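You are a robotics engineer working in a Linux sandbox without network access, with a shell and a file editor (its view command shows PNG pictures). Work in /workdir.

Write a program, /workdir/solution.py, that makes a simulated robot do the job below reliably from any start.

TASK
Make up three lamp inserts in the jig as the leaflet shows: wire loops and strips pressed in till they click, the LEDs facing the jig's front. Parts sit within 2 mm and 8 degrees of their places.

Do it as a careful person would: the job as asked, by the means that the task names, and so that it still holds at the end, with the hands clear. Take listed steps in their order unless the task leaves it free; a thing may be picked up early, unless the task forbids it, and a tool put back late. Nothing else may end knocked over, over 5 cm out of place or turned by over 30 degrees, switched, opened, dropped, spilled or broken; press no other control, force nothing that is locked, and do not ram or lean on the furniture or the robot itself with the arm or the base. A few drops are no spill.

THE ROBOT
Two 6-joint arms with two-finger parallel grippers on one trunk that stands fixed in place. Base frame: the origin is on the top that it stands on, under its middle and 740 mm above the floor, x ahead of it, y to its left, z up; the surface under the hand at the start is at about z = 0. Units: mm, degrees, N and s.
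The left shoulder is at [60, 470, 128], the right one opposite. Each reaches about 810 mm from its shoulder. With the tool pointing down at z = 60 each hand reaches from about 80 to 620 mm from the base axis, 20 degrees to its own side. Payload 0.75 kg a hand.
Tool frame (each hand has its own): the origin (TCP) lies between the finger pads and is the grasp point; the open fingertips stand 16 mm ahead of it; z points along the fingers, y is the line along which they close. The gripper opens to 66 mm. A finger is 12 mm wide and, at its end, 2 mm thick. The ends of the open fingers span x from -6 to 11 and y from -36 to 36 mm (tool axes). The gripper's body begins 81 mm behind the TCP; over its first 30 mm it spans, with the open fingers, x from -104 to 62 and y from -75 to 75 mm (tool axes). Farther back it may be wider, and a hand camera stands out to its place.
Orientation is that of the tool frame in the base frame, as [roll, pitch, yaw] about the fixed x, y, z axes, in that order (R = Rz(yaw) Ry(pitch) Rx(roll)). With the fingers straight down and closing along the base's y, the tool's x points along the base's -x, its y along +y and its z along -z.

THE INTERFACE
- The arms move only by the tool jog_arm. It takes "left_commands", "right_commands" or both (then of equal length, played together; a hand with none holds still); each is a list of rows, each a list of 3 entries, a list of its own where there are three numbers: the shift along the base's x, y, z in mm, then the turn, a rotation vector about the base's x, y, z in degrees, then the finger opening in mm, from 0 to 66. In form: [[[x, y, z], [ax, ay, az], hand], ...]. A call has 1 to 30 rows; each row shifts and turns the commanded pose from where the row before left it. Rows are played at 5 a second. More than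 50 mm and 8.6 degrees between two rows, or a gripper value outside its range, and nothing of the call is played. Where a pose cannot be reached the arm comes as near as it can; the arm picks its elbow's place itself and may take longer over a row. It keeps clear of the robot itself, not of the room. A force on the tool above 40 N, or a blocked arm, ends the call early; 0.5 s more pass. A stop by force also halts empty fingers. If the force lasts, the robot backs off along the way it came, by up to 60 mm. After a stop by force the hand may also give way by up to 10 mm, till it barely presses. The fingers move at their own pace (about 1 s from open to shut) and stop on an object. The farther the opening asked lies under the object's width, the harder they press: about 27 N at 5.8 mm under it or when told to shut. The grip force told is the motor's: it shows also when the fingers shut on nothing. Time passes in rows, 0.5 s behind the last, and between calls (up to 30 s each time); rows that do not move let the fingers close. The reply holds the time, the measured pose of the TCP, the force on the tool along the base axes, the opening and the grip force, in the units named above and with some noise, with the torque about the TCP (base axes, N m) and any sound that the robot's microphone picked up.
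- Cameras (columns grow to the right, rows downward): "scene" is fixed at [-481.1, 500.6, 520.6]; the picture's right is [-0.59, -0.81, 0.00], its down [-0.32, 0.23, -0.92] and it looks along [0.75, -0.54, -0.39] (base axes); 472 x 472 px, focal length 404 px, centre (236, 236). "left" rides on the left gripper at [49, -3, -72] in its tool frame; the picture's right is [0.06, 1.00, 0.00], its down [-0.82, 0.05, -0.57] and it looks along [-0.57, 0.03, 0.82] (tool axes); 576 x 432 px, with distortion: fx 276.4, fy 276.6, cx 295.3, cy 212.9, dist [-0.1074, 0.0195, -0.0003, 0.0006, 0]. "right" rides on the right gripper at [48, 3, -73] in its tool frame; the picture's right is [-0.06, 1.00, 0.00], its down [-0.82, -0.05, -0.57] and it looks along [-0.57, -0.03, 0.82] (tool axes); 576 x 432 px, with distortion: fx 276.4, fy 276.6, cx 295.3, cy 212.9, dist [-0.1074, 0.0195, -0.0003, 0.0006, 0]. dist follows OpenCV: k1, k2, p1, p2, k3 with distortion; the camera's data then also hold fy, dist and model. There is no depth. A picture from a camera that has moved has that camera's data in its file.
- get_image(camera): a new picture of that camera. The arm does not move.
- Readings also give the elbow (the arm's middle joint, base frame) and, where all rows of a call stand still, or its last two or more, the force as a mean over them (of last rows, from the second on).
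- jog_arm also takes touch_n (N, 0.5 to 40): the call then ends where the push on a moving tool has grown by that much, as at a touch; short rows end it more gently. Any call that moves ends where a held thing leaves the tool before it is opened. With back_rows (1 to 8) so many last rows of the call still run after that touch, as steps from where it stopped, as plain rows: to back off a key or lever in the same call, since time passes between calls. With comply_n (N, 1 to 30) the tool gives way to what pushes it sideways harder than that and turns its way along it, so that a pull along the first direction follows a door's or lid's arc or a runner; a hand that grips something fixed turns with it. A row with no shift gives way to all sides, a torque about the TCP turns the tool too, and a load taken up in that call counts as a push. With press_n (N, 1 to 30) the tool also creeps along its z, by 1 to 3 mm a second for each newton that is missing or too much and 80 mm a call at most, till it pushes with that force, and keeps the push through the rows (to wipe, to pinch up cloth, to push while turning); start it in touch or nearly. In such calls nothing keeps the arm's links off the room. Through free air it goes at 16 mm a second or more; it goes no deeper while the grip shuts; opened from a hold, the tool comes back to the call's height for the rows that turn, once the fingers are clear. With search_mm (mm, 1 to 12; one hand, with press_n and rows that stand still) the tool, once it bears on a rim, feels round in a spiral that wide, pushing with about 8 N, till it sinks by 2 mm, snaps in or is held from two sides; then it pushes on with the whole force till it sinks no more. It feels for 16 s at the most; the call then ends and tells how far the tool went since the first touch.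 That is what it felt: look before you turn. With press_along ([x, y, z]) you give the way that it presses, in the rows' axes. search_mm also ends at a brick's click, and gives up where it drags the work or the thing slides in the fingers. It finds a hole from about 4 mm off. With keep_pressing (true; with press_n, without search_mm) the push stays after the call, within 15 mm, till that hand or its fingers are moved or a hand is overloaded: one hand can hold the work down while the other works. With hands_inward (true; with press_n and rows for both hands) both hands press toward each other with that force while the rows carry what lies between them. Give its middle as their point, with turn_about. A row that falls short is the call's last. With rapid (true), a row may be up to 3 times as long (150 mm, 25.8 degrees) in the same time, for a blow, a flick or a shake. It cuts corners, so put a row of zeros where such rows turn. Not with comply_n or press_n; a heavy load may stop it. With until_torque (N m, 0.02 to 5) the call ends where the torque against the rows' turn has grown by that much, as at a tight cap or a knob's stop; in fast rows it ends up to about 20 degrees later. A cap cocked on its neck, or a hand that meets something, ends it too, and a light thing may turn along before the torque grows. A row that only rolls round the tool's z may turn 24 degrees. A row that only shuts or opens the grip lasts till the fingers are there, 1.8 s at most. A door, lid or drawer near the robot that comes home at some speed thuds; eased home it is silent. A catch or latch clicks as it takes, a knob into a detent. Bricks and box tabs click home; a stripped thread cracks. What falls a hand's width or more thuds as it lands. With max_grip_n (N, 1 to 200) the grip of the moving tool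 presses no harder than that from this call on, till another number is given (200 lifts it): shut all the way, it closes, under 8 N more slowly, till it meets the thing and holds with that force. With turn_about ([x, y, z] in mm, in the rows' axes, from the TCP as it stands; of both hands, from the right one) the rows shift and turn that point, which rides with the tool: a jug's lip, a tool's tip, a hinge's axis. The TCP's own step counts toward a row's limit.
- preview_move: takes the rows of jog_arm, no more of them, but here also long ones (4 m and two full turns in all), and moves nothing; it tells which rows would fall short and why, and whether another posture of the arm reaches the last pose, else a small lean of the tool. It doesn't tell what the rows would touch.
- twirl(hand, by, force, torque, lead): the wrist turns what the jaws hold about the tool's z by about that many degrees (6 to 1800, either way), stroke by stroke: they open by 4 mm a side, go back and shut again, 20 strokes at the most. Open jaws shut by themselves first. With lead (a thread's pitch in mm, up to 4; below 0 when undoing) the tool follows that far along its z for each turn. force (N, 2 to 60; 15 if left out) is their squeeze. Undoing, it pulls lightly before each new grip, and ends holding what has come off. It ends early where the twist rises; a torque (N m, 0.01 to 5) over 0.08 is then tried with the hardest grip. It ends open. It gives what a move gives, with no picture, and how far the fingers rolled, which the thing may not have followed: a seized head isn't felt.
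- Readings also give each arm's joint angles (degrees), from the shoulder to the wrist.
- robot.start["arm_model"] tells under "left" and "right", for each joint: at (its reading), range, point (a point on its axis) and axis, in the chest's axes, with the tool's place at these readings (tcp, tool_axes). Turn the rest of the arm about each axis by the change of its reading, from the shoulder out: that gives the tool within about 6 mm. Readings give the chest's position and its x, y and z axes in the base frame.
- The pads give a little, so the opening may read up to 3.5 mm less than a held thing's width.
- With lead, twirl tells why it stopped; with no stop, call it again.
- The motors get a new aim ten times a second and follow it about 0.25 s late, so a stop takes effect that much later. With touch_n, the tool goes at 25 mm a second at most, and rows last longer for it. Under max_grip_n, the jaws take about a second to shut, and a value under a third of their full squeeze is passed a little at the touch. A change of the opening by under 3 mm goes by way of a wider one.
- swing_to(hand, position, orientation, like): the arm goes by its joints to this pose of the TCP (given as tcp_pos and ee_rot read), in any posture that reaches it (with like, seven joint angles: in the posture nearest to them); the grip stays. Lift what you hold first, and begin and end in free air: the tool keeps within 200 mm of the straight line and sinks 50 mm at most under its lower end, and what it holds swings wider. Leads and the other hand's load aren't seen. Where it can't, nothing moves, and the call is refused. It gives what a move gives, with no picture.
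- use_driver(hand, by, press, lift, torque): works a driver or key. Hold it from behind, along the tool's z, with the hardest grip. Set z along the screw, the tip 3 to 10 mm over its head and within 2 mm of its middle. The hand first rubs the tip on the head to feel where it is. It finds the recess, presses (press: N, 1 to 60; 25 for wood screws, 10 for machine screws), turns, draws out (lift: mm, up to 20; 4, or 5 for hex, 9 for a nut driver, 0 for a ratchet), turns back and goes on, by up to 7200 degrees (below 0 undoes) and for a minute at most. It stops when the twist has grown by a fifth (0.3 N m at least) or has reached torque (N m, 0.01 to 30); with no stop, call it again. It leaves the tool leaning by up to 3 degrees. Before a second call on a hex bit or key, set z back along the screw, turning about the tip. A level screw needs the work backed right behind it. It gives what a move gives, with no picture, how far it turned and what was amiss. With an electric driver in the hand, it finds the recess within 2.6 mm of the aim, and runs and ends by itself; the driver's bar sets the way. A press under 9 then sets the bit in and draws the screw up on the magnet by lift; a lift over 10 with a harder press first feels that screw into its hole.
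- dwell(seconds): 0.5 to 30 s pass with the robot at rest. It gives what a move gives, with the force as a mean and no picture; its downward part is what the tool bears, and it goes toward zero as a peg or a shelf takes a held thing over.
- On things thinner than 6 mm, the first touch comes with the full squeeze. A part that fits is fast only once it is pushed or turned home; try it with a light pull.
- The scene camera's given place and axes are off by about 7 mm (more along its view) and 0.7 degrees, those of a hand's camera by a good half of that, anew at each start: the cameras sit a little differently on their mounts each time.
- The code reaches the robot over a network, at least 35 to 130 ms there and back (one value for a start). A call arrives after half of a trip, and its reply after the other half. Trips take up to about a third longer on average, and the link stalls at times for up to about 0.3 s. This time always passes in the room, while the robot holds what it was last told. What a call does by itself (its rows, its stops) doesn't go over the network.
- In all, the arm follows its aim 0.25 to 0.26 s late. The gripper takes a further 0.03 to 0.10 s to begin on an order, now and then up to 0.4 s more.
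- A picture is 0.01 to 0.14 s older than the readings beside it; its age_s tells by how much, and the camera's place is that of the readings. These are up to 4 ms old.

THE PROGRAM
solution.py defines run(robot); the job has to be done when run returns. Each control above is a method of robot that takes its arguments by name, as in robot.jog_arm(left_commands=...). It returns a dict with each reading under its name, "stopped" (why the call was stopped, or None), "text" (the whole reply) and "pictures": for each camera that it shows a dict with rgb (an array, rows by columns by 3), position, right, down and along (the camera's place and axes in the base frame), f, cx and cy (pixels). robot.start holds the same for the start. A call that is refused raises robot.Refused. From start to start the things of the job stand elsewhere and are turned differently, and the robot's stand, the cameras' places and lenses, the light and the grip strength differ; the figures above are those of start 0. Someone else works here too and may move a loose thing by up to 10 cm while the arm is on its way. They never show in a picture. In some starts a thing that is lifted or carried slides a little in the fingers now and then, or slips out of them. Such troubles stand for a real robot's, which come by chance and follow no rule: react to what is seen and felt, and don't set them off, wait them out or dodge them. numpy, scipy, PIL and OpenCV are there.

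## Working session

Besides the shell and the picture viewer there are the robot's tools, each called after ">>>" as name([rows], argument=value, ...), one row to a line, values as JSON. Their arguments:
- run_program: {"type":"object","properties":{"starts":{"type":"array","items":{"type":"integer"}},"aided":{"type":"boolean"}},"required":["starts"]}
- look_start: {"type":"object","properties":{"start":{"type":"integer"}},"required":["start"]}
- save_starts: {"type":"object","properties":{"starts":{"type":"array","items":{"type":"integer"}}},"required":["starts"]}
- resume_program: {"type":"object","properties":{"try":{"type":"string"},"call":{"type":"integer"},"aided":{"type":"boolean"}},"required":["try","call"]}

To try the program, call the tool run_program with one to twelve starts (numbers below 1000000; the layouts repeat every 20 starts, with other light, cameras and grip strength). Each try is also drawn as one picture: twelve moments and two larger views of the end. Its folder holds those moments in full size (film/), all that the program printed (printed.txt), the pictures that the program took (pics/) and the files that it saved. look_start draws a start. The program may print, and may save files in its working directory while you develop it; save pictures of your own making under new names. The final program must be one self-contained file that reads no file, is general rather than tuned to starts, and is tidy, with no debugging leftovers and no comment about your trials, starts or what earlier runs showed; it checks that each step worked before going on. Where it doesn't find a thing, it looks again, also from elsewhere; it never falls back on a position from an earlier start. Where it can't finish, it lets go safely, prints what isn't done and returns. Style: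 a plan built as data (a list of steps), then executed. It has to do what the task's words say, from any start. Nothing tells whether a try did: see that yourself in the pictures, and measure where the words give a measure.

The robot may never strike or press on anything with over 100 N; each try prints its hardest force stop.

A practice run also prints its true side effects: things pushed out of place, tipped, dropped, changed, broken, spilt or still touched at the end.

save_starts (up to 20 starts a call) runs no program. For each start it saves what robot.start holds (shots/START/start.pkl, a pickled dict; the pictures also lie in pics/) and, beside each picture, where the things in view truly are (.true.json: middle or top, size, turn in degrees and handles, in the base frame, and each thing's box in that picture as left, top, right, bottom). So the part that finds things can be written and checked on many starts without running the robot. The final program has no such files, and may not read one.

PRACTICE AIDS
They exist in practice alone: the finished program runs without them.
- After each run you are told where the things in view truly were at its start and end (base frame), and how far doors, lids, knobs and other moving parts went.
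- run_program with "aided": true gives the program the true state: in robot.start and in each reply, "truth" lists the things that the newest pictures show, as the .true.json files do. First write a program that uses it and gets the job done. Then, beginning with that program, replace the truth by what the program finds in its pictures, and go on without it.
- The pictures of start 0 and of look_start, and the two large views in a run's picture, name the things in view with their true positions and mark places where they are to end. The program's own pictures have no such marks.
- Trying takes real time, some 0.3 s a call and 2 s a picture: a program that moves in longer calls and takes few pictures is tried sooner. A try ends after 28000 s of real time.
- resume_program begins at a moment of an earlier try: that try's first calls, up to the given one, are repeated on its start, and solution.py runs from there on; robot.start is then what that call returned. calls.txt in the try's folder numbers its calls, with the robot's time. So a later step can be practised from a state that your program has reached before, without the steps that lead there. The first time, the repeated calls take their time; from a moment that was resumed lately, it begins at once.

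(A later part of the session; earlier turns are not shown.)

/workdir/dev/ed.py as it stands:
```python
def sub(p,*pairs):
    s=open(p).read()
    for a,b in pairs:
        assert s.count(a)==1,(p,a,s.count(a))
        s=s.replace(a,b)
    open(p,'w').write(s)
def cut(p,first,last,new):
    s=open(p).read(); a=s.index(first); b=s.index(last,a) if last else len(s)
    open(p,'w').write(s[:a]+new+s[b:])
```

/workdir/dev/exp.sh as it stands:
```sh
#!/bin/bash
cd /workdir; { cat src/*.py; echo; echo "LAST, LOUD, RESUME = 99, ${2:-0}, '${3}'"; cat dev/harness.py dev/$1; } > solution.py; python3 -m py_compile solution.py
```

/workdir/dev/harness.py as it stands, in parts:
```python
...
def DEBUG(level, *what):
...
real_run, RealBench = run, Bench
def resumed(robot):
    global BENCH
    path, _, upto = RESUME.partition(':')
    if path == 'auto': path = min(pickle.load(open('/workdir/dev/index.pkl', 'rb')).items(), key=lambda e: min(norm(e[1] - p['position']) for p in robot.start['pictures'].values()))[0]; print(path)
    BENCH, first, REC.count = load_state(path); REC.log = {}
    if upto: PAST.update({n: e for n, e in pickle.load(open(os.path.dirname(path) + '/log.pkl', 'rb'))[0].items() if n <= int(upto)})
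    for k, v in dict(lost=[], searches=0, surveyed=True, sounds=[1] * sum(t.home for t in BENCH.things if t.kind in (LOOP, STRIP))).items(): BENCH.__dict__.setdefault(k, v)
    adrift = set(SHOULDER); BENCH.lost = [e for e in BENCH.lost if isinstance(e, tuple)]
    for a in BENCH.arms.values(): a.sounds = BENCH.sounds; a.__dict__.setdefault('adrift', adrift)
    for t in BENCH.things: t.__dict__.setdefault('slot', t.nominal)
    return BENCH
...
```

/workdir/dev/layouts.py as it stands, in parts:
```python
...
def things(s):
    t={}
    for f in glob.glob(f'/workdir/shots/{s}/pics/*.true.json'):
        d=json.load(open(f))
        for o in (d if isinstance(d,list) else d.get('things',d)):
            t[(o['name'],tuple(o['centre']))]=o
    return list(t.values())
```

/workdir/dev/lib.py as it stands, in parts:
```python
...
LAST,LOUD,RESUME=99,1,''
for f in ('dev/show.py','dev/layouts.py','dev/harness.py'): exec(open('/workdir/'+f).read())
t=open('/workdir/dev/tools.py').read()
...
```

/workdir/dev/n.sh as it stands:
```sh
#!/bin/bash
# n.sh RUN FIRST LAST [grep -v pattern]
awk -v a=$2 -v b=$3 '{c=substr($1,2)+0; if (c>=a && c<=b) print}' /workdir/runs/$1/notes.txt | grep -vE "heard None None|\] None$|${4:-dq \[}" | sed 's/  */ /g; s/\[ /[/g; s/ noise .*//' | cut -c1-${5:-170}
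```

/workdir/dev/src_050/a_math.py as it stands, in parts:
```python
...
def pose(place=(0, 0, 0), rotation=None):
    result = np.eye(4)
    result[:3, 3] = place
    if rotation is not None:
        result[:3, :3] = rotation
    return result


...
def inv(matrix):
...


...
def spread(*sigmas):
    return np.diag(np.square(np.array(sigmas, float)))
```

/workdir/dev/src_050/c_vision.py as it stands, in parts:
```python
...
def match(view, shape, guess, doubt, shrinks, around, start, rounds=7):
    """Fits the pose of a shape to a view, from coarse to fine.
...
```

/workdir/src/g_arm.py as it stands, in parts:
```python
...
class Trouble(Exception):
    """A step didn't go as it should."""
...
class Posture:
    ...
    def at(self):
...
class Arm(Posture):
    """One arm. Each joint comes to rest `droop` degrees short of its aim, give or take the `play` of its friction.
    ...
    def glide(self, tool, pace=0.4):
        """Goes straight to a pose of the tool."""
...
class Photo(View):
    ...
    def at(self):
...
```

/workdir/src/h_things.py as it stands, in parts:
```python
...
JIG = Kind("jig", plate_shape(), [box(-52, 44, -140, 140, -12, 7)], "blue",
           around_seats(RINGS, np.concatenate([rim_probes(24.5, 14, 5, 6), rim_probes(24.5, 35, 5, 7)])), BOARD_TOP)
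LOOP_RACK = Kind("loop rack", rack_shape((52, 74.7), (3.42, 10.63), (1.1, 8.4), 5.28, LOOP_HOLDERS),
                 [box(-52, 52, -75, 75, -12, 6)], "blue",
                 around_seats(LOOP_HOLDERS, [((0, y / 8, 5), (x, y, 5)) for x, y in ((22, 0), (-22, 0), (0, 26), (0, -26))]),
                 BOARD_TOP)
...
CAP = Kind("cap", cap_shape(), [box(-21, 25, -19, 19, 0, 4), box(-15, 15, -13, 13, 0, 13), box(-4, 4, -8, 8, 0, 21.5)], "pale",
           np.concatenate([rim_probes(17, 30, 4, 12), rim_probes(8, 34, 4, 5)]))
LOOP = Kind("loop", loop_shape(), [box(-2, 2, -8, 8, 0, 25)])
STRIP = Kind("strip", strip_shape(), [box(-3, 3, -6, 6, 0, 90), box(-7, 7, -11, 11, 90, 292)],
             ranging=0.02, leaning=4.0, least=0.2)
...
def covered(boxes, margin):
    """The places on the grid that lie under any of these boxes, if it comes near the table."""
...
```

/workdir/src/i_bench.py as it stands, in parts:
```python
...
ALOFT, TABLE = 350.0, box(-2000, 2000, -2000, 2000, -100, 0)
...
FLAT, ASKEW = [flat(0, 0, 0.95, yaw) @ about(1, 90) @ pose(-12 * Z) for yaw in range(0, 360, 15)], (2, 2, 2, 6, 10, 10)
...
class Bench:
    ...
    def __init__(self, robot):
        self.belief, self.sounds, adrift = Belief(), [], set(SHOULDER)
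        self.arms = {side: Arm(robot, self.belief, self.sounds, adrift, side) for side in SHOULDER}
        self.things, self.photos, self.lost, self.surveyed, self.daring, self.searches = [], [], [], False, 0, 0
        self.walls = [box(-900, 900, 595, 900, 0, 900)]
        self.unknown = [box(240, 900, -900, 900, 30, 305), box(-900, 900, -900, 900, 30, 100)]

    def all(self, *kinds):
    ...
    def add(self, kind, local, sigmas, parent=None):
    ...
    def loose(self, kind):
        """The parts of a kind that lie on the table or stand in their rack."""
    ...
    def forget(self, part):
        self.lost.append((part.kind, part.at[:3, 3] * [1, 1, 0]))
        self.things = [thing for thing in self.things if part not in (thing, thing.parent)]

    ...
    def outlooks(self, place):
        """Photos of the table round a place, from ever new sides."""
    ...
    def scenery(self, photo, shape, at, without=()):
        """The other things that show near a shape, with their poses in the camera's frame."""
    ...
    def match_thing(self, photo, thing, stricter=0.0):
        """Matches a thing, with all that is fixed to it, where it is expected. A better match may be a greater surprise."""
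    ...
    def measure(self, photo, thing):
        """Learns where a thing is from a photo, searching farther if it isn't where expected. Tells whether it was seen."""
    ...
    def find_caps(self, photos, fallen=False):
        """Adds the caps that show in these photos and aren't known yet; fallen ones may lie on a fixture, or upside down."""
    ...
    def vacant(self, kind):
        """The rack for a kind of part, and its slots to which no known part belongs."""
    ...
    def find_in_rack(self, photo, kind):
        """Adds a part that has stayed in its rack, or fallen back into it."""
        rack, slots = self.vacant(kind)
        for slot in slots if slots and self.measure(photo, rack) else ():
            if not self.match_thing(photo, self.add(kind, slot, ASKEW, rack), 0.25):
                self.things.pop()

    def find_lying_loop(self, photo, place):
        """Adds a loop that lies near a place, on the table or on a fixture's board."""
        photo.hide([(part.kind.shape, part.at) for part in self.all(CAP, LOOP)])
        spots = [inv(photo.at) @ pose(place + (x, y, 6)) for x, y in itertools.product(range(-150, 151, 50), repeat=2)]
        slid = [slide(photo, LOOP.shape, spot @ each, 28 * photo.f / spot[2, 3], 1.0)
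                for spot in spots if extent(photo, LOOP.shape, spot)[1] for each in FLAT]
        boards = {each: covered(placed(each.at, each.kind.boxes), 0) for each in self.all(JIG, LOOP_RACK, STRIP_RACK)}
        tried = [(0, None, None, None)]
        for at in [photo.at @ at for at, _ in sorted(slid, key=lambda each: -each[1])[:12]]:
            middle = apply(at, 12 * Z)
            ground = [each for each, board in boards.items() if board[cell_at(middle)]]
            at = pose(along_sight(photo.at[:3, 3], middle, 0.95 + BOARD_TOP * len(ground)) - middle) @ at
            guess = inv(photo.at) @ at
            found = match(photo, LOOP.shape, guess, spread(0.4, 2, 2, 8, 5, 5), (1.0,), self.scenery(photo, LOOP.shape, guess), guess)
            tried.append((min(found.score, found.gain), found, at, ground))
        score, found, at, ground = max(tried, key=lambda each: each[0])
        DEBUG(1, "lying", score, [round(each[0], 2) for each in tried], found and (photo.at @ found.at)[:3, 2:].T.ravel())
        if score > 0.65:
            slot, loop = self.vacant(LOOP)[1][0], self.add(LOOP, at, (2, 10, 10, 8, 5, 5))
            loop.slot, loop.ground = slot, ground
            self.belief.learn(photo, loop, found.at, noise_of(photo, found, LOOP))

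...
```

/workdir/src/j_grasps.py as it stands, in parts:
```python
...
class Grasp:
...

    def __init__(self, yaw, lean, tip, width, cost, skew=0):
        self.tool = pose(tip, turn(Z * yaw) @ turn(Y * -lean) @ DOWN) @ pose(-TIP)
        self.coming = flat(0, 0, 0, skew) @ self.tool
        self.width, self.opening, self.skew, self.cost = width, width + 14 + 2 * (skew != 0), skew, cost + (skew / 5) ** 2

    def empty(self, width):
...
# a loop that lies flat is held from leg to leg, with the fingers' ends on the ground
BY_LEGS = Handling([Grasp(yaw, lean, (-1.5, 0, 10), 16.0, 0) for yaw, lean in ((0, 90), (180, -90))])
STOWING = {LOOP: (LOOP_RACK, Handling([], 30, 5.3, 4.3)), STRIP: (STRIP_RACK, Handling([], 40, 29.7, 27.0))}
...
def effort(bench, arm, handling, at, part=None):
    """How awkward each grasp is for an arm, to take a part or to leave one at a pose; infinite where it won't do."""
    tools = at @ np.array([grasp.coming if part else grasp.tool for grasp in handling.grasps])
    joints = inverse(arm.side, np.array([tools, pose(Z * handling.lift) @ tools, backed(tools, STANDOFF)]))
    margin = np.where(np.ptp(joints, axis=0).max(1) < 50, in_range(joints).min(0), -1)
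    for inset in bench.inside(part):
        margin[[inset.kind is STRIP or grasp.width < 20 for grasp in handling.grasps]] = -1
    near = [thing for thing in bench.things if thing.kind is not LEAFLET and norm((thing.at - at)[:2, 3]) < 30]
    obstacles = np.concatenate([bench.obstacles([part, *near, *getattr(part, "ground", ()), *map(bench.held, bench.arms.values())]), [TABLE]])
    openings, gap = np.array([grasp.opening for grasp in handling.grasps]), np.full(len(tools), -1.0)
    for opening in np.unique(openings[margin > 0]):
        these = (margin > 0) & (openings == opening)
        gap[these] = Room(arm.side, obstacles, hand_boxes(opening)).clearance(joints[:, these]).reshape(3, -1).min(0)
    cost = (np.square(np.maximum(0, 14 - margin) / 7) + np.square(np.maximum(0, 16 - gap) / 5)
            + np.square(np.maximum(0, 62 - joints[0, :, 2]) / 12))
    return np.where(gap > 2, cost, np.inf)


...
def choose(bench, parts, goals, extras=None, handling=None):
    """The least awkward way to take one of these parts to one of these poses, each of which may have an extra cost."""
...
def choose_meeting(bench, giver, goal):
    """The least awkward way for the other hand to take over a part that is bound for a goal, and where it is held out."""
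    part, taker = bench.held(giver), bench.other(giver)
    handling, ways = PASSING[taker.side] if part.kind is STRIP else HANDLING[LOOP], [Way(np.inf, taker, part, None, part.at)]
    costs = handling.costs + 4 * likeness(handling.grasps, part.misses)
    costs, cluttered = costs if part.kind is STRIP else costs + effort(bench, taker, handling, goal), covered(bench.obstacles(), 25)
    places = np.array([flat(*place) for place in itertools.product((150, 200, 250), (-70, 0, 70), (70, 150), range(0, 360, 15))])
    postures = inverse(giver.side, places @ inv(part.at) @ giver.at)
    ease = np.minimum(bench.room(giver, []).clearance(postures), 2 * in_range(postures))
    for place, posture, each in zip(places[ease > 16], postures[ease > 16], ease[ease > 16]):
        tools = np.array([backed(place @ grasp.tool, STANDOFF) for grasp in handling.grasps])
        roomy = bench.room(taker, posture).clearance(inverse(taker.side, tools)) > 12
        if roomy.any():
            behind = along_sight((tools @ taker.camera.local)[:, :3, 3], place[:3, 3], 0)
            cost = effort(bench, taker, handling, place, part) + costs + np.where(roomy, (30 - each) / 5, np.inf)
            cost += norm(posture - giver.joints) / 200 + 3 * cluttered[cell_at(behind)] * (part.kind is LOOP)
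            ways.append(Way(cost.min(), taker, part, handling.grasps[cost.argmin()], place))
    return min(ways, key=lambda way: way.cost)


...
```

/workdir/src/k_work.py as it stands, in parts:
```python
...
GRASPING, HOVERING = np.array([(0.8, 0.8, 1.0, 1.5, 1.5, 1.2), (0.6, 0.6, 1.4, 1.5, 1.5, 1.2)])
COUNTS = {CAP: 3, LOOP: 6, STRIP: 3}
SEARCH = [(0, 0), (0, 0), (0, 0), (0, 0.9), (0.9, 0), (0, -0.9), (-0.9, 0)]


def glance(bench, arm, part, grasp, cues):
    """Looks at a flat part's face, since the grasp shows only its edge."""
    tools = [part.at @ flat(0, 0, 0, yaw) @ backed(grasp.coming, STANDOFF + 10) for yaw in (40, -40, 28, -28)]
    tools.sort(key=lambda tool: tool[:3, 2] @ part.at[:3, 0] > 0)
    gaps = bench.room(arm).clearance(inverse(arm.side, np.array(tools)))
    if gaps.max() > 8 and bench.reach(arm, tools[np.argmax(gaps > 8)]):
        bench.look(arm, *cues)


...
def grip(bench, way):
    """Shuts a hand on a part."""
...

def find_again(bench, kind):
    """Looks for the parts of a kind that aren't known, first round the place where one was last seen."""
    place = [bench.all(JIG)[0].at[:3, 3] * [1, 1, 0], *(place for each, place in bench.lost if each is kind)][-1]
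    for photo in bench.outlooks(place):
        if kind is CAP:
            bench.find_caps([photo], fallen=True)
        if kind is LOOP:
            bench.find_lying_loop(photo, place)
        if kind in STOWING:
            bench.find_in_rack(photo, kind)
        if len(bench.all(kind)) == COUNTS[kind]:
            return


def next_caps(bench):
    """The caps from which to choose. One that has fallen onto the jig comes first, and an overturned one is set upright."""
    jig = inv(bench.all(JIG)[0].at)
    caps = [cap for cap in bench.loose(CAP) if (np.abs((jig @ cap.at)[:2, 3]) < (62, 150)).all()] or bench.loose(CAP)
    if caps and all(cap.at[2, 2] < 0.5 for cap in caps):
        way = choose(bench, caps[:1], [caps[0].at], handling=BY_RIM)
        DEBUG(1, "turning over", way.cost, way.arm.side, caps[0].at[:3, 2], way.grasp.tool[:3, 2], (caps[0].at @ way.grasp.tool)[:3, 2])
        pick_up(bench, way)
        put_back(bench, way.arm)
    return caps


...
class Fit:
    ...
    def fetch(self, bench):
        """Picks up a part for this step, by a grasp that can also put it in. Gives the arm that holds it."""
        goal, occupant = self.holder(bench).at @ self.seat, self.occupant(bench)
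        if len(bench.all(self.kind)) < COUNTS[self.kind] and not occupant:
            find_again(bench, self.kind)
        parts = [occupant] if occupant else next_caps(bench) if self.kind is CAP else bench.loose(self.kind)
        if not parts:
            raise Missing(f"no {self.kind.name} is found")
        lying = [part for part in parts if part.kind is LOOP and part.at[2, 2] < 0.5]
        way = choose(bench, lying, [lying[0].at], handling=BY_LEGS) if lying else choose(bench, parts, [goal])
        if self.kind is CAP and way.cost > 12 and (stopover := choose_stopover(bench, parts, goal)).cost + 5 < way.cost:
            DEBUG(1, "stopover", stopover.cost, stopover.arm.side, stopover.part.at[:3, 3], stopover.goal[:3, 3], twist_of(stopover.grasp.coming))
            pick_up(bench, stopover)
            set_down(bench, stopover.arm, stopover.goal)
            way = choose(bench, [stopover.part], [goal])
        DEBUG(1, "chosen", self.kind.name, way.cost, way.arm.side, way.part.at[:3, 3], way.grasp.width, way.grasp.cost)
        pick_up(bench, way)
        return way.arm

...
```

```bash
cd /workdir; cp -r src dev/src_055; cat > /tmp/e.py <<'EOF'
exec(open('/workdir/dev/ed.py').read())
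cut('src/k_work.py', 'def find_again', 'def next_caps', '''def find_again(bench, kind):
    """Looks for a part that has gone missing, first round the place where it was last seen."""
    known, places = len(bench.all(kind)), bench.lost[kind]
    place = (places[-1] if places else bench.all(JIG)[0].at)[:3, 3] * [1, 1, 0]
    for photo in bench.outlooks(place):
        if kind is CAP:
            bench.find_caps([photo], fallen=True)
        elif not bench.find_in_rack(photo, kind) and kind is LOOP:
            bench.find_lying_loop(photo, place)
        if len(bench.all(kind)) > known:
            del places[-1:]
            return


''')
sub('src/k_work.py',
 ('COUNTS = {CAP: 3, LOOP: 6, STRIP: 3}\n', ''),
 ('''        """Picks up a part for this step, by a grasp that can also put it in. Gives the arm that holds it."""
''', '''        """Picks up a part for this step, if it can by a grasp that also puts it in. Gives the arm that holds it.

        A lost cap may lie in the way and is looked for at once; other lost parts only when their rack is empty.
        """
'''),
 ('''        if len(bench.all(self.kind)) < COUNTS[self.kind] and not occupant:
''', '''        if not occupant and (len(bench.all(CAP)) < 3 if self.kind is CAP else not bench.loose(self.kind)):
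'''),
 ('''        lying = [part for part in parts if part.kind is LOOP and part.at[2, 2] < 0.5]
        way = choose(bench, lying, [lying[0].at], handling=BY_LEGS) if lying else choose(bench, parts, [goal])
''', '''        lying = self.kind is LOOP and parts[0].parent is None
        way = choose(bench, parts[:1], [parts[0].at], handling=BY_LEGS) if lying else choose(bench, parts, [goal])
'''),
 ('''    obstacles = np.concatenate([bench.obstacles([part, *near, *getattr(part, "ground", ()), *map(bench.held, bench.arms.values())]), [TABLE]])
''', '') if 0 else ('def glance(', 'def glance('))
sub('src/j_grasps.py',
 ('''    obstacles = np.concatenate([bench.obstacles([part, *near, *getattr(part, "ground", ()), *map(bench.held, bench.arms.values())]), [TABLE]])
''', '''    exempt = [part, *near, *getattr(part, "ground", ()), *map(bench.held, bench.arms.values())]
    obstacles = np.concatenate([bench.obstacles(exempt), [TABLE]])
'''),
 ('''    costs, cluttered = costs if part.kind is STRIP else costs + effort(bench, taker, handling, goal), covered(bench.obstacles(), 25)
''', '''    costs += effort(bench, taker, handling, goal) if part.kind is LOOP else 0
    cluttered = covered(bench.obstacles(), 25)
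'''),
 ('def __init__(self, yaw, lean, tip, width, cost, skew=0):', 'def __init__(self, yaw, lean, tip, width, cost, skew=0, slack=14):'),
 ('width + 14 + 2 * (skew != 0)', 'width + slack + 2 * (skew != 0)'),
 ('(-1.5, 0, 10), 16.0, 0) for', '(-1.5, 0, 10), 16.0, 0, slack=8) for'))
sub('src/i_bench.py',
 ('''        self.things, self.photos, self.lost, self.surveyed, self.daring, self.searches = [], [], [], False, 0, 0
''', '''        self.things, self.photos, self.surveyed, self.daring, self.searches = [], [], False, 0, 0
        self.lost = {CAP: [], LOOP: [], STRIP: []}
'''),
 ('self.lost.append((part.kind, part.at[:3, 3] * [1, 1, 0]))', 'self.lost[part.kind].append(part.at)'),
 ('''        """Adds a part that has stayed in its rack, or fallen back into it."""
        rack, slots = self.vacant(kind)
        for slot in slots if slots and self.measure(photo, rack) else ():
            if not self.match_thing(photo, self.add(kind, slot, ASKEW, rack), 0.25):
                self.things.pop()
''', '''        """Adds a part that has stayed in its rack, or fallen back into it. Tells whether there is one."""
        rack, slots = self.vacant(kind)
        for slot in slots if slots and self.measure(photo, rack) else ():
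            if self.match_thing(photo, self.add(kind, slot, ASKEW, rack), 0.3):
                return True
            self.things.pop()
        return False
'''),
 ('''            guess = inv(photo.at) @ at
            found = match(photo, LOOP.shape, guess, spread(0.4, 2, 2, 8, 5, 5), (1.0,), self.scenery(photo, LOOP.shape, guess), guess)
            tried.append((min(found.score, found.gain), found, at, ground))
''', '''            guess = inv(photo.at) @ at
            around = self.scenery(photo, LOOP.shape, guess)
            found = match(photo, LOOP.shape, guess, spread(0.4, 2, 2, 8, 5, 5), (1.0,), around, guess)
            tried.append((min(found.score, found.gain), found, at, ground))
'''))
sub('dev/harness.py', ('''BENCH.lost = [e for e in BENCH.lost if isinstance(e, tuple)]''', '''BENCH.lost = BENCH.lost if isinstance(BENCH.lost, dict) else {CAP: [], LOOP: [], STRIP: []}'''))
EOF
python3 /tmp/e.py; dev/final.sh; grep -n "self.width, self.opening" src/j_grasps.py | awk '{print length}'; python3 dev/index.py 038 8; echo; grep -n "def hide" -A22 src/c_vision.py
```

```text
unused local votes total
unused local ready bench
2297 lines False
128
038_start137 215; 038_start140 198; 038_start141 279; 038_start143 209; 038_start144 208; 038_start145 211; 038_start146 279; 038_start147 207; 038_start148 210; 038_start150 222; 038_start151 226; 038_start153 203; 
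```

```bash
cd /workdir; cat > dev/drop3.py <<'EOF'
def experiment(robot):
    chance = np.random.default_rng(int(abs(robot.start['left_tcp_pos'][0] * 1000 + robot.start['right_tcp_pos'][1] * 77)))
    send, state = Arm.send, dict(drops=0, first=None)
    def let_go(self, held):
        state['drops'] += 1
        DEBUG(0, 'DROP from', held.at[:3, 3], 'jig', BENCH.all(JIG)[0].at[:2, 3], 'rack', BENCH.all(LOOP_RACK)[0].at[:2, 3])
        for o in (self.grasp.width + 14, 0):
            self.opening = o
            with contextlib.suppress(Trouble): send(self, [self.aim])
        raise Trouble('dropped for practice')
    def dropping(self, aims):
        held = BENCH.held(self) if 'BENCH' in globals() else None
        if held and held.kind is LOOP and len(aims) > 7 and state['drops'] < 1:
            k = int(len(aims) * chance.uniform(*SPAN))
            send(self, aims[:max(k, 1)])
            let_go(self, held)
        send(self, aims)
    Arm.send = dropping
    lift = pick_up
    def lifting(bench, way):
        if state['drops'] < 1 and chance.uniform() < AT_LIFT:
            grip(bench, way)
            way.arm.glide(pose(Z * chance.uniform(2, 14)) @ way.arm.at, 0.2)
            let_go(way.arm, way.part)
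        lift(bench, way)
    globals()['pick_up'] = lifting
    real_run(robot)
SPAN, AT_LIFT = (0.1, 1.0), 0.5
LAST = 10
EOF
dev/exp.sh drop3.py 0 auto
```

```text
(no output)
```

>>> resume_program(try="038_start137", call=215)

```text
start 137: the program ran to its end; ended at 356 s after 40 calls; force stops 0; side effects: none; picture: runs/056_start137/film.png
truly, at the start (base frame, mm): switch cap middle [195.0, 293.0, 11.0], turned -56.0 degrees; switch cap middle [130.0, 75.0, 11.0], turned 155.0 degrees; switch cap middle [96.0, 341.0, 11.0], turned -10.0 degrees; wire loop middle [239.0, -179.0, 24.0], turned -90.0 degrees; wire loop middle [239.0, -224.0, 24.0], turned -90.0 degrees; light strip middle [367.0, 398.0, 156.0], turned 180.0 degrees; wire loop middle [239.0, -269.0, 24.0], turned -90.0 degrees; wire loop middle [291.0, -179.0, 24.0], turned -90.0 degrees; light strip middle [367.0, 340.0, 156.0], turned 180.0 degrees; wire loop middle [291.0, -224.0, 24.0], turned -90.0 degrees; wire loop middle [291.0, -271.0, 24.0], turned -90.0 degrees; light strip middle [367.0, 282.0, 156.0], turned 180.0 degrees; insert leaflet middle [467.0, 17.0, 133.0], turned -95.0 degrees; led stick middle [357.0, -482.0, 44.0], turned -90.0 degrees; battery middle [313.0, -482.0, 35.0], turned -90.0 degrees; white knob middle [220.0, -460.0, 8.0], turned -90.0 degrees
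truly, at the end (base frame, mm): switch cap middle [267.0, -41.0, 23.0], turned 180.0 degrees; switch cap middle [266.0, 140.0, 23.0], turned -179.0 degrees; switch cap middle [267.0, 50.0, 23.0], turned -179.0 degrees; wire loop middle [258.0, 50.0, 28.0], turned 0.0 degrees; wire loop middle [281.0, 140.0, 28.0], turned 2.0 degrees; light strip middle [367.0, 398.0, 156.0], turned 180.0 degrees; wire loop middle [282.0, 50.0, 28.0], turned -1.0 degrees; wire loop middle [281.0, -41.0, 28.0], turned 0.0 degrees; light strip middle [367.0, 340.0, 156.0], turned 180.0 degrees; wire loop middle [327.0, 9.0, 1.0], turned 23.0 degrees; light strip middle [367.0, 282.0, 156.0], turned 180.0 degrees; insert leaflet middle [467.0, 17.0, 133.0], turned -95.0 degrees; white knob middle [220.0, -460.0, 8.0], turned -90.0 degrees; battery middle [313.0, -482.0, 35.0], turned -90.0 degrees; led stick middle [357.0, -482.0, 44.0], turned -90.0 degrees; battery middle [313.0, -530.0, 35.0], turned -90.0 degrees
/workdir/runs/038_start137/state8.pkl
[224] DROP from [308.44 -82.94  81.97] jig [264.85  51.06] rack [ 262.36 -223.05]
back loop in the right ring: dropped for practice
front loop in the right ring: no hand can take the loop there
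front loop in the right ring: no hand can take the loop there
front loop in the right ring: no hand can take the loop there
front loop in the right ring: no hand can take the loop there
front loop in the right ring: no hand can take the loop there
front loop in the right ring: no hand can take the loop there
front loop in the right ring: no hand can take the loop there
front loop in the right ring: no hand can take the loop there
calls 255 pics 11 wall 88 cpu 15
```

>>> resume_program(try="038_start140", call=198)

```text
start 140: the program ran to its end; ended at 467 s after 110 calls; force stops 0; side effects: none; picture: runs/057_start140/film.png
truly, at the start (base frame, mm): switch cap middle [193.0, 202.0, 11.0], turned -19.0 degrees; switch cap middle [97.0, 8.0, 11.0], turned 22.0 degrees; switch cap middle [232.0, 391.0, 11.0], turned -173.0 degrees; wire loop middle [239.0, -229.0, 24.0], turned -90.0 degrees; wire loop middle [239.0, -274.0, 24.0], turned -90.0 degrees; light strip middle [367.0, 348.0, 156.0], turned 180.0 degrees; wire loop middle [239.0, -319.0, 24.0], turned -90.0 degrees; wire loop middle [291.0, -229.0, 24.0], turned -90.0 degrees; light strip middle [367.0, 290.0, 156.0], turned 180.0 degrees; wire loop middle [291.0, -274.0, 24.0], turned -90.0 degrees; wire loop middle [291.0, -321.0, 24.0], turned -90.0 degrees; light strip middle [367.0, 232.0, 156.0], turned 180.0 degrees; insert leaflet middle [498.0, -73.0, 133.0], turned -74.0 degrees; led stick middle [357.0, -532.0, 44.0], turned -90.0 degrees; battery middle [313.0, -532.0, 35.0], turned -90.0 degrees; white knob middle [220.0, -510.0, 8.0], turned -90.0 degrees
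truly, at the end (base frame, mm): switch cap middle [267.0, -90.0, 23.0], turned -178.0 degrees; switch cap middle [267.0, 0.0, 23.0], turned -179.0 degrees; switch cap middle [267.0, 90.0, 23.0], turned -179.0 degrees; wire loop middle [281.0, 0.0, 28.0], turned 2.0 degrees; wire loop middle [257.0, 89.0, 28.0], turned 1.0 degrees; wire loop middle [281.0, 90.0, 28.0], turned 1.0 degrees; wire loop middle [281.0, -90.0, 28.0], turned 2.0 degrees; light strip middle [367.0, 290.0, 156.0], turned 180.0 degrees; wire loop middle [428.0, -211.0, 12.0], turned -49.0 degrees; wire loop middle [257.0, -1.0, 28.0], turned 1.0 degrees; light strip middle [367.0, 232.0, 156.0], turned 180.0 degrees; insert leaflet middle [498.0, -73.0, 133.0], turned -74.0 degrees; white knob middle [220.0, -510.0, 8.0], turned -90.0 degrees; black knob middle [220.0, -570.0, 8.0], turned -90.0 degrees
/workdir/runs/038_start140/state8.pkl
[209] DROP from [ 303.82 -237.04   81.71] jig [262.97  -2.89] rack [ 255.33 -277.81]
back loop in the right ring: dropped for practice
front loop in the right ring: the loop isn't seen where it was
front loop in the right ring: the fingers didn't get hold of the loop
front loop in the right ring: the fingers didn't get hold of the loop
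front loop in the right ring: the fingers didn't get hold of the loop
front loop in the right ring: the fingers didn't get hold of the loop
front loop in the right ring: the fingers didn't get hold of the loop
front loop in the right ring: the loop isn't seen where it was
front loop in the right ring: the loop isn't seen where it was
calls 308 pics 28 wall 217 cpu 41
```

>>> resume_program(try="038_start143", call=209)

```text
start 143: the program ran to its end; ended at 589 s after 178 calls; force stops 0; side effects: none; picture: runs/058_start143/film.png
truly, at the start (base frame, mm): switch cap middle [165.0, 75.0, 11.0], turned -120.0 degrees; switch cap middle [156.0, 170.0, 11.0], turned 171.0 degrees; switch cap middle [182.0, 258.0, 11.0], turned -70.0 degrees; wire loop middle [239.0, -229.0, 24.0], turned -90.0 degrees; wire loop middle [239.0, -274.0, 24.0], turned -90.0 degrees; light strip middle [367.0, 348.0, 156.0], turned 180.0 degrees; wire loop middle [239.0, -319.0, 24.0], turned -90.0 degrees; wire loop middle [291.0, -229.0, 24.0], turned -90.0 degrees; light strip middle [367.0, 290.0, 156.0], turned 180.0 degrees; wire loop middle [291.0, -274.0, 24.0], turned -90.0 degrees; wire loop middle [291.0, -321.0, 24.0], turned -90.0 degrees; light strip middle [367.0, 232.0, 156.0], turned 180.0 degrees; led stick middle [357.0, -532.0, 44.0], turned -90.0 degrees; battery middle [313.0, -532.0, 35.0], turned -90.0 degrees; white knob middle [220.0, -510.0, 8.0], turned -90.0 degrees; insert leaflet middle [462.0, -135.0, 133.0], turned -82.0 degrees
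truly, at the end (base frame, mm): switch cap middle [266.0, -91.0, 23.0], turned -179.0 degrees; switch cap middle [267.0, -1.0, 23.0], turned -179.0 degrees; switch cap middle [267.0, 90.0, 23.0], turned 179.0 degrees; wire loop middle [281.0, 0.0, 28.0], turned 2.0 degrees; light strip middle [367.0, 348.0, 156.0], turned 180.0 degrees; wire loop middle [358.0, -166.0, 1.0], turned 54.0 degrees; light strip middle [367.0, 290.0, 156.0], turned 180.0 degrees; wire loop middle [300.0, -121.0, 24.0], turned 49.0 degrees; wire loop middle [257.0, -1.0, 28.0], turned 1.0 degrees; light strip middle [367.0, 232.0, 156.0], turned 180.0 degrees; insert leaflet middle [462.0, -135.0, 133.0], turned -82.0 degrees
/workdir/runs/038_start143/state8.pkl
[220] DROP from [ 319.21 -140.5    86.09] jig [268.66   0.72] rack [ 265.14 -274.11]
back loop in the right ring: dropped for practice
back loop in the right ring: the loop doesn't sit right
back loop in the right ring: the loop isn't seen where it was
back loop in the right ring: the loop isn't seen where it was
back loop in the right ring: the loop isn't seen where it was
back loop in the right ring: the loop isn't seen where it was
back loop in the right ring: the loop isn't seen where it was
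back loop in the right ring: the loop isn't seen where it was
front loop in the right ring: the loop isn't seen where it was
front loop in the right ring: the fingers didn't get hold of the loop
front loop in the right ring: the loop isn't seen where it was
front loop in the right ring: the loop isn't seen where it was
front loop in the right ring: the fingers didn't get hold of the loop
front loop in the right ring: the loop isn't seen where it was
front loop in the right ring: no hand can take the loop there
front loop in the right ring: no hand can take the loop there
calls 387 pics 56 wall 439 cpu 81
```

```bash
cd /workdir; dev/n.sh 058_start143 209 330 "press\|eased\|lower" 220 | head -120
```

```text
[209] == 8 back loop in the right ring wall 0
[209] chosen loop 0.00 right [291.17 -274.02 12.02] 1.90 0.00
[211] see loop rack True 0.58 inn [0.57 0.1 -0.7 0.09 -0.25 -0.19] prior [3.71 3.37 2.22 0.7 0.77 0.87]
[211] see loop True 0.92 inn [0.02 0.15 -0.23 -0.7 2.33 -0.84] prior [0.56 0.8 0.53 2.03 4.02 2.02]
[212] settled [1.04 -0.71 0.15 -0.28 -0.1 0.04] 0
[213] see loop rack True 0.58 inn [-0.08 -0.04 -0.23 0.12 -0.07 -0.21] prior [0.59 0.45 0.57 0.35 0.35 0.31]
[213] see loop True 0.87 inn [0.07 -0.08 0.08 -0.09 -0.1 -0.46] prior [0.36 0.56 0.38 1.52 1.29 1.21]
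[214] step [1.28 0.78 1.25 0.22 0.01 -0.33]
[215] dq [0. -0.28 0. 0. -0.27 0.29] got [-0.05 -0.07 -0.04 -0.11 -0.37 0.4 ] bias [0.01 -0.19 0.4 0.07 0.04 0.02]
[215] step [-0.54 0.33 1.09 0.13 0.48 0.08]
[216] dq [0. -0.17 0. 0.16 0.16 -0.16] got [0.05 -0.25 0.05 0.14 0.21 0.1 ] bias [0.01 -0.16 0.4 0.07 0.03 -0.18]
[216] settled [0.47 0.13 -0.24 0.07 0.4 0.19] 2
[217] shut 1.50 23.10 [0.62 -0.12 0.08 0.01 -0.39 -0.21]
[218] vantage 235.00 24.97 31.30 40.00 0.00 25.00 [30.] [-89.69 20.1 96.13 45.58 50.98 -85.36]
[220] DROP from [319.21 -140.5 86.09] jig [268.66 0.72] rack [265.14 -274.11]
[222] TROUBLE dropped for practice
[222] == 8 back loop in the right ring wall 30
[222] chosen loop 0.00 right [291.03 -229.05 12.02] 1.90 0.00
[224] see loop rack True 0.69 inn [-0.33 0.06 -0.18 0.24 0.1 0. ] prior [3.72 3.55 2.2 0.71 0.77 0.76]
[224] see loop True 0.91 inn [0.17 -0.13 -0.04 -1.76 1.96 -2.15] prior [0.58 0.83 0.63 2.02 4.01 2.02]
[225] settled [-0.51 -0.52 -0.67 -0.01 -0.11 -0.03] 0
[226] see loop rack True 0.70 inn [0.22 -0.14 -0.46 -0.01 -0.15 -0.02] prior [0.55 0.47 0.55 0.28 0.29 0.28]
[226] see loop True 0.88 inn [-0.16 -0.07 -0.06 1.2 0.81 0.77] prior [0.37 0.53 0.46 1.57 1.28 1.25]
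[227] settled [-0.63 -0.15 0.41 0.03 -0.06 -0.13] 0
[228] shut 1.50 22.40 [-0.72 0.19 -0.22 0.06 0.05 0.12]
[229] vantage 235.00 24.97 31.29 40.00 0.00 25.00 [30.] [-89.69 20.11 96.11 45.58 50.99 -85.37]
[233] see loop False 0.16 inn [0.08 0.7 1.56 -0.78 -0.11 0.06] prior [0.26 1.4 1.2 2.5 0.64 0.65]
[233] see loop False 0.33 inn [0.44 -0.13 1.42 0.75 -0.8 0.25] prior [0.35 3.76 3.23 6.5 0.87 0.88]
[233] see jig True 0.76 inn [-0.66 0.37 -0.34 -0.19 -0.39 -0. ] prior [7.45 7.22 6.58 1.47 1.28 1.61]
[233] see cap True 0.73 inn [-0.01 -0.34 0.14 -0.08 0.05 0.25] prior [0.6 0.52 0.93 0.88 0.91 1.37]
[234] see jig True 0.70 inn [-0.58 -1.8 3.19 -0.26 -0.08 0.16] prior [3.91 4.68 4.26 0.82 0.7 0.81]
[234] see cap True 0.69 inn [0.34 0.02 -0.15 0.25 0.08 0.44] prior [0.84 0.4 0.77 0.54 0.6 0.72]
[234] see loop False 0.00 inn [0. 0. 0. 0. 0. 0.] prior [0.8 1.47 1.38 2.54 0.84 0.9 ]
[234] see loop False 0.00 inn [0. 0. 0. 0. 0. 0.] prior [2.69 4.57 4.54 6.53 1.11 1.18]
[234] doubt False True [0.43 1.44 1.31 2.53 0.75 0.76] pinch [0. 0. 0. 0. 0. 0.]
[235] see loop False 0.23 inn [0.39 -1.61 2.43 -4.84 -0.55 0.29] prior [0.31 2.95 2.54 5.12 0.78 0.79]
[235] see loop False 0.24 inn [0.31 -2.13 2.88 -6.43 -0.37 0.35] prior [0.39 4.57 3.93 7.89 0.98 0.99]
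[235] see jig True 0.73 inn [-1.53 -1.36 -0.99 -0.23 0.05 0.75] prior [5.05 4.89 4.89 1.07 0.93 1.1 ]
[235] see cap True 0.75 inn [-0.08 -0.48 0.69 -0.05 -0.15 -0.34] prior [0.55 0.44 0.87 0.51 0.56 0.77]
[236] see jig True 0.78 inn [0.34 0.14 -0.31 -0.16 0.01 0.08] prior [4.61 5.74 5.05 0.98 0.86 0.99]
[236] see cap True 0.68 inn [0.51 0.04 0.04 0.12 0.19 0.2 ] prior [0.81 0.36 0.7 0.48 0.55 0.59]
[236] see loop False 0.00 inn [0. 0. 0. 0. 0. 0.] prior [0.8 2.99 2.63 5.15 0.95 0.98]
[236] see loop False 0.00 inn [0. 0. 0. 0. 0. 0.] prior [2.69 5.26 5.06 7.92 1.2 1.24]
[236] doubt False True [0.44 2.97 2.59 5.13 0.85 0.87] pinch [0. 0. 0. 0. 0. 0.]
[237] step [0.65 -0.76 -9.6 -1.11 0.27 0.07]
[238] dq [0. 1.22 0. -0.24 -0.39 0.04] got [0.01 1.09 -0.06 -0.26 -0.67 -0.11] bias [0.02 0.01 0.05 0.05 0.17 -0.01]
[238] step [-0.69 -1.44 -1.08 -0.69 0.27 -0.21]
[239] dq [0. 0.17 0. 0. 0.33 0.12] got [0.02 0.15 -0.01 -0.04 0.39 0.11] bias [0.02 0.02 0.05 0.05 0.15 -0.01]
[239] settled [0.03 0.16 -0.29 -0.19 0.1 -0.09] 2
[240] see loop True 0.48 inn [0.18 2.19 0.95 13.8 0. 0.21] prior [0.31 2.99 2.57 5.19 0.78 0.79]
[240] see cap True 0.76 inn [-0.07 -1.07 0.6 -0.1 -0.24 -0.19] prior [0.69 0.78 0.92 0.37 0.36 0.37]
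[241] see cap True 0.72 inn [0.09 -0.04 0.06 0.23 -0.07 0.19] prior [0.65 0.41 0.56 0.44 0.51 0.52]
[241] see loop False 0.00 inn [0. 0. 0. 0. 0. 0.] prior [0.66 1.37 2.47 3.92 0.93 0.93]
[241] doubt True True [0.38 1.33 2.43 3.9 0.81 0.83] pinch [0.62 -0.03 0.15 0.01 -5.62 -0.07]
[241] step [0.03 1.95 -0.25 5.49 0.27 -0.21]
[242] dq [-1.04 -2.41 3.42 2.1 -4.56 -0.93] got [-0.92 -2. 3.08 1.89 -4.22 -0.51] bias [-0.01 -0.11 0.16 0.11 0.05 -0.13]
[242] step [-0.02 -0.09 0.94 1.83 -0.15 0.45]
[243] dq [0. -0.1 0. 0. 0. -0.43] got [-0.01 -0.03 0. 0.19 0.01 -0.49] bias [-0.01 -0.13 0.16 0. 0.05 -0.12]
[243] step [0.62 -0.35 0.75 1.74 -0.38 0.05]
[244] dq [0. -0.08 0. -0.17 0. 0.01] got [0.01 -0.08 -0.02 -0.2 -0.02 -0.51] bias [-0.01 -0.13 0.16 0.01 0.05 0.16]
[244] step [-0.14 -0.35 0.03 1.73 -0.25 -0.53]
[245] dq [0. 0. 0. 0. 0.08 0.5 ] got [-0.01 -0.02 0.01 0.05 0.11 0.12] bias [-0.01 -0.13 0.16 0.01 0.05 0.28]
[245] step [0.15 -0.01 -0.16 1.78 -0.31 -0.39]
[246] dq [0. 0. 0. 0. 0. 0.44] got [-0.01 -0.02 0.01 0.08 0.02 0.07] bias [-0.01 -0.13 0.16 -0.06 0.05 0.39]
[246] step [0.39 -0.03 -0.25 1.76 -0.36 -0.27]
[247] dq [0. 0. 0. 0. 0. 0.44] got [0.02 -0.01 -0. -0.18 0.01 0.91] bias [-0.01 -0.13 0.16 0.04 0.05 0.25]
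[247] step [-0.21 0.21 -0.35 1.83 -0.06 0.54]
[248] dq [0. 0. 0. 0. 0. -0.55] got [-0.01 0.01 -0.03 0.07 -0.04 -0.21] bias [-0.01 -0.13 0.16 0.04 0.05 0.14]
[248] step [-0.15 -0.12 -0.36 1.75 -0.13 0.37]
[249] dq [0. 0. 0. 0. 0. -0.37] got [-0. -0. -0.01 0.03 -0.1 -0.28] bias [-0.01 -0.13 0.16 0.04 0.11 0.12]
[249] settled [-0.23 -0.58 -0.36 1.64 -0.15 0.1 ] 8
[250] see loop True 0.49 inn [0.23 0.48 1.2 5.13 -0.28 0.18] prior [0.29 1.37 2.41 3.97 0.76 0.78]
[250] see cap True 0.75 inn [-0.26 -0.2 0.57 0.03 -0.15 -0.15] prior [0.51 0.61 0.69 0.3 0.29 0.31]
[251] see cap True 0.74 inn [-0.01 -0.1 0.22 0.37 -0.24 0.24] prior [0.62 0.44 0.53 0.41 0.49 0.49]
[251] see loop False 0.00 inn [0. 0. 0. 0. 0. 0.] prior [0.64 1.25 2.39 3.3 0.9 0.92]
[251] doubt True True [0.37 1.19 2.36 3.29 0.79 0.82] pinch [0.8 -0.05 0.18 0.02 -7.18 -0.12]
[251] step [0.01 -0.22 0.01 3.22 -0.12 0.01]
[252] dq [0. -1.58 2.43 -0.07 -2.83 0.18] got [0.01 -1.31 2.44 -0.2 -2.87 0.19] bias [-0.01 -0.21 0.16 0.08 0.12 0.11]
[252] step [-0.14 0.55 1.99 1.73 0.8 -0.11]
[253] dq [0. -0.27 0. 0.11 0. 0.01] got [-0. -0.1 0.06 0.48 -0.02 -0.31] bias [-0.01 -0.26 0.16 -0.03 0.12 0.33]
[253] step [1.62 -0.17 1.6 1.47 0.39 -0.23]
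[254] dq [0. -0.23 0. -0.37 0. 0.33] got [-0.01 -0.29 -0.04 -0.41 -0.17 0.59] bias [-0.01 -0.24 0.16 -0.02 0.21 0.25]
[254] step [-0.58 -0.77 -0.83 1.19 1.04 0.2 ]
[255] dq [0. 0.11 0. 0. 0.17 -0.32] got [0. -0.02 0.04 -0.06 0.56 -0.18] bias [-0.01 -0.21 0.16 -0.02 0.09 0.21]
[255] step [0.35 1.58 -1.02 1.75 0.81 0.04]
[256] dq [-0.64 0. 0. 1.33 -0.5 -1.05] got [-0.71 0.02 -0.03 1.39 -0.45 -0.81] bias [0.01 -0.21 0.16 -0.04 0.07 0.14]
[256] settled [-0.33 0.2 -0.4 0.75 -0.26 0.43] 5
[257] dq [0. 0.94 0. 0. 0. 0. ] got [0.01 0.83 0.01 0.01 0.09 -0.11] bias [0.01 -0.21 0.16 -0.04 0.07 0.14]
[257] press 0 [0.28 1.05 -2.89 1.12 -0.47 0.32] False [-2.5, -5.4, 1.5]
[258] press 0 [-0.25 0.59 -1.87 1.05 -0.42 0.45] False [-2.4, -4.0, 1.8]
[259] press 0 [-1.05 -0.41 -1.29 0.85 -0.22 0.36] False [-0.3, 0.0, 2.5]
[260] press 3 [-0.28 -0.02 0.74 1.03 -0.5 0.45] False [-0.2, 1.1, 3.5]
[261] press 3 [0.39 -0.26 2.44 1.07 -0.62 0.55] False [0.6, 0.7, 2.5]
[262] press 3 [0.35 0.25 3.53 1.25 -0.7 0.68] False [-1.6, -2.7, 3.1]
[263] press 3 [0.63 0.49 3.84 1.34 -0.85 0.66] False [-3.6, -6.9, 3.6]
[264] press 6 [0.27 -0. 4.04 1.21 -0.75 0.72] False [-1.1, -1.3, 7.0]
[265] eased [0.31 0.35 3.94 1.29 -0.81 0.67] False [-1.5, -1.4, 2.6]
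[266] see loop True 0.49 inn [-0.23 -0.95 0.32 1.43 0.59 -0.1 ] prior [0.29 1.64 2.51 3.84 0.78 0.8 ]
[266] see cap True 0.74 inn [-0.16 -0.92 -0.25 0.22 0.17 2.69] prior [1.2 1.25 1.1 0.36 0.33 0.36]
[267] see cap True 0.72 inn [-0.42 -0.34 -0.01 0.35 -0.34 0.66] prior [0.61 0.45 0.53 0.38 0.47 0.47]
[267] see loop False 0.80 inn [-0.15 -3.12 0.61 2.65 0.01 0.06] prior [0.67 1.62 2.48 3.82 0.92 0.95]
[267] doubt True True [0.38 1.57 2.45 3.81 0.81 0.85] pinch [1.21 -0.05 0.58 0.01 -7.35 -0.11]
[267] press 0 [0.45 1.13 4.21 1.46 -0.97 1.61] False [-1.5, -1.4, 2.6]
[268] eased [0.07 1.14 4.02 1.45 -0.89 1.7 ] False [0.8, -0.2, 2.4]
[269] see loop False 0.41 inn [-0.17 -0.54 0.79 0.51 0.42 -0.05] prior [0.29 1.93 2.59 4.3 0.8 0.82]
[269] see loop False 0.33 inn [-0.27 -0.88 1.02 -0.81 0.62 -0.13] prior [0.38 3.98 3.96 7.38 1. 1.01]
[269] see cap True 0.74 inn [0. -0.08 0.04 0.26 0.02 1.93] prior [1.14 1.19 1.08 0.35 0.32 0.38]
[270] see cap True 0.72 inn [-0.22 -0.16 0.08 0.36 -0.27 0.57] prior [0.61 0.46 0.53 0.37 0.46 0.45]
[270] see loop False 0.83 inn [-0.25 -4.02 -0.48 1.7 -0.01 0.05] prior [0.68 1.99 2.67 4.31 0.94 0.97]
[270] see loop True 0.85 inn [-2.65 -10.79 -10.85 15.92 -0.11 1.42] prior [2.59 5. 4.97 7.41 1.18 1.24]
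[270] doubt True True [0.45 2.99 2.67 6. 1.03 1.05] pinch [9.15 -0.05 3.87 -0.02 -14. -0.17]
[271] step [0.79 -3.24 -5.27 8.49 -1.25 2.54]
[272] dq [-0.87 -1.96 4.03 0.92 -4.55 -2.7 ] got [-0.82 -1.83 3.7 0.69 -4.18 -2.4 ] bias [-0. -0.29 0.21 0.03 0.05 -0.08]
[272] step [-0.62 0.15 -1.15 6.1 -1.02 1.01]
[273] dq [0. -1.52 2.57 0. -3.16 -0.89] got [-0.15 -1.42 2.39 0.08 -3.05 -0.91] bias [0.13 -0.32 0.27 0.03 0.02 -0.07]
[273] step [-1.22 0.12 -0.44 4.22 -0.17 0.19]
[274] dq [0. -1. 1.66 0.26 -1.95 -0.16] got [0. -1.13 1.62 0.4 -1.86 -0.18] bias [0.13 -0.29 0.29 -0.02 -0.01 -0.07]
[274] settled [0.47 -0.41 -1.35 2.83 0.16 0.11] 3
[275] see loop False 0.73 inn [1.61 -9.5 18.78 15.07 1.81 0.27] prior [0.38 3.02 2.71 6.05 1. 1.01]
[275] see loop False 0.73 inn [1.96 -9.73 17.66 13.99 1.19 0.34] prior [0.44 4.62 4.04 8.52 1.16 1.17]
```

View /workdir/runs/058_start143/film.png

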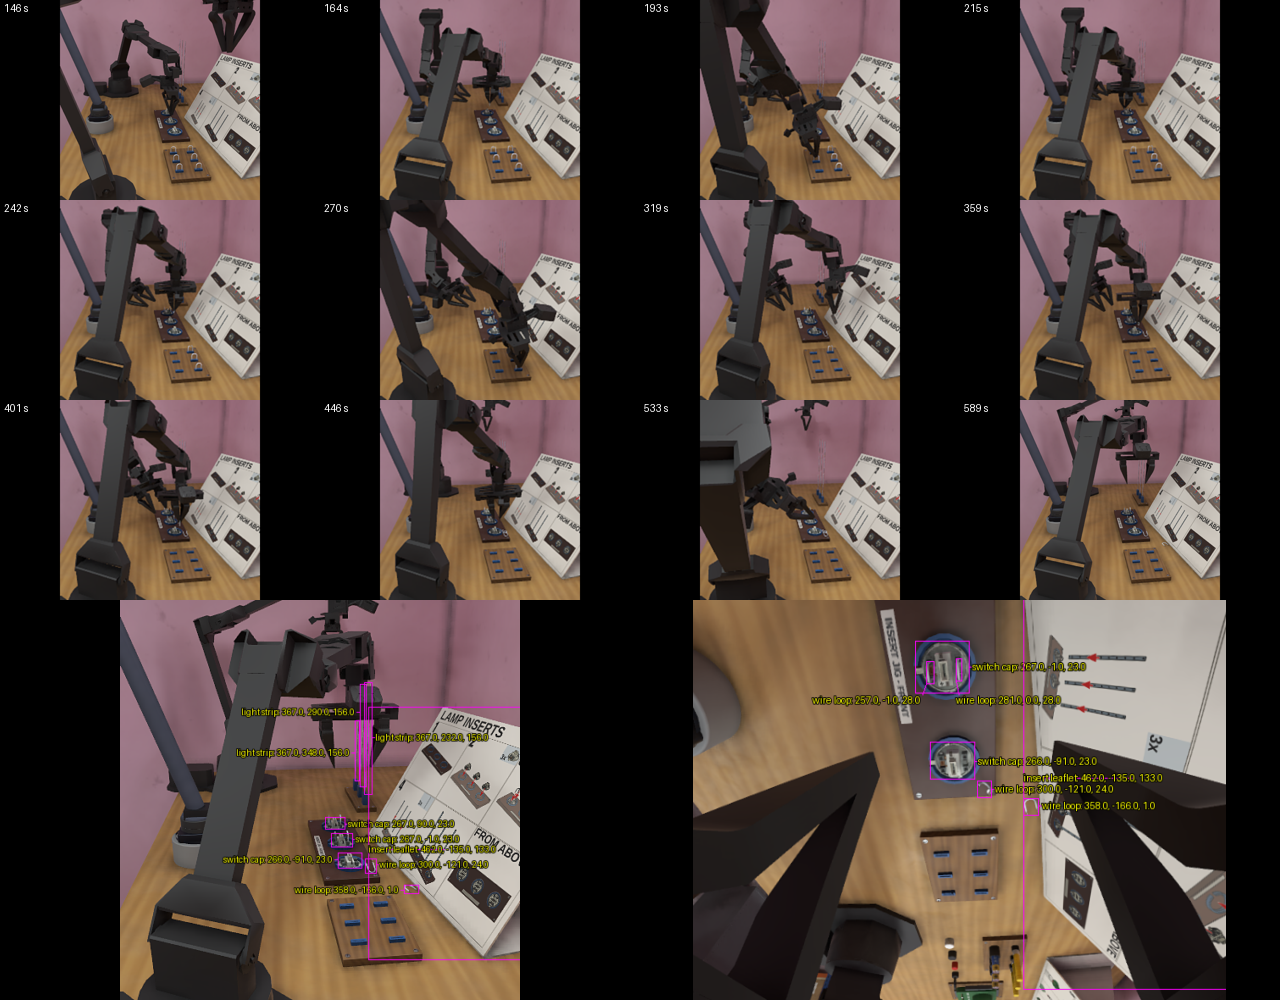

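```bash
cd /workdir; cat dev/seen.py | head -40; python3 dev/seen.py 058_start143 224 275 loop; ls runs/058_start143/pics | head -50; sed -n 1,60p runs/058_start143/calls.txt | cut -c1-170 | tail -32
```

```text
# seen.py RUN FIRST LAST [kind] : overlays of the measurements between two calls
exec(open('/workdir/dev/lib.py').read())
L,M=logs(sys.argv[1]); ims=[]
for m in M:
    if int(sys.argv[2])<=m[0]<=int(sys.argv[3]) and (len(sys.argv)<5 or m[1] in sys.argv[4].split(',')):
        ims.append(lab(overlay(view_of(L,m[0]),[(KINDS[m[1]].shape,m[3])],size=230),f'{m[0]} {m[1]} {m[4]:.2f} {m[5]}'))
sheet(ims,'/workdir/view/a.png',3)
244_left.json
244_left.png
246_right.json
246_right.png
249_right.json
249_right.png
261_right.json
261_right.png
263_right.json
263_right.png
271_right.json
271_right.png
272_left.json
272_left.png
273_right.json
273_right.png
274_left.json
274_left.png
278_right.json
278_right.png
279_left.json
279_left.png
289_right.json
289_right.png
290_left.json
290_left.png
305_right.json
305_right.png
306_left.json
306_left.png
308_right.json
308_right.png
309_left.json
309_left.png
315_right.json
315_right.png
316_left.json
316_left.png
321_right.json
321_right.png
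322_left.json
322_left.png
326_right.json
326_right.png
327_left.json
327_left.png
328_right.json
328_right.png
329_left.json
329_left.png
29 53.7 s jog_arm
30 55.5 s jog_arm
31 58.5 s jog_arm
32 58.6 s get_image
33 61.2 s jog_arm
34 62.2 s jog_arm
35 62.3 s get_image
36 63.8 s jog_arm
37 64.8 s jog_arm
38 65.8 s jog_arm
39 66.7 s jog_arm
40 67.7 s jog_arm
41 68.7 s jog_arm
42 69.7 s jog_arm
43 70.7 s jog_arm
44 72.7 s jog_arm
45 72.7 s get_image
46 79.2 s jog_arm
47 79.3 s get_image
48 81.2 s jog_arm
49 81.3 s get_image
50 82.9 s jog_arm
51 83.9 s jog_arm
52 84.9 s jog_arm
53 86.7 s jog_arm
54 93.6 s jog_arm
55 95.2 s jog_arm
56 95.3 s get_image
57 98.2 s jog_arm
58 99.1 s jog_arm
59 99.2 s get_image
60 100.7 s jog_arm
```

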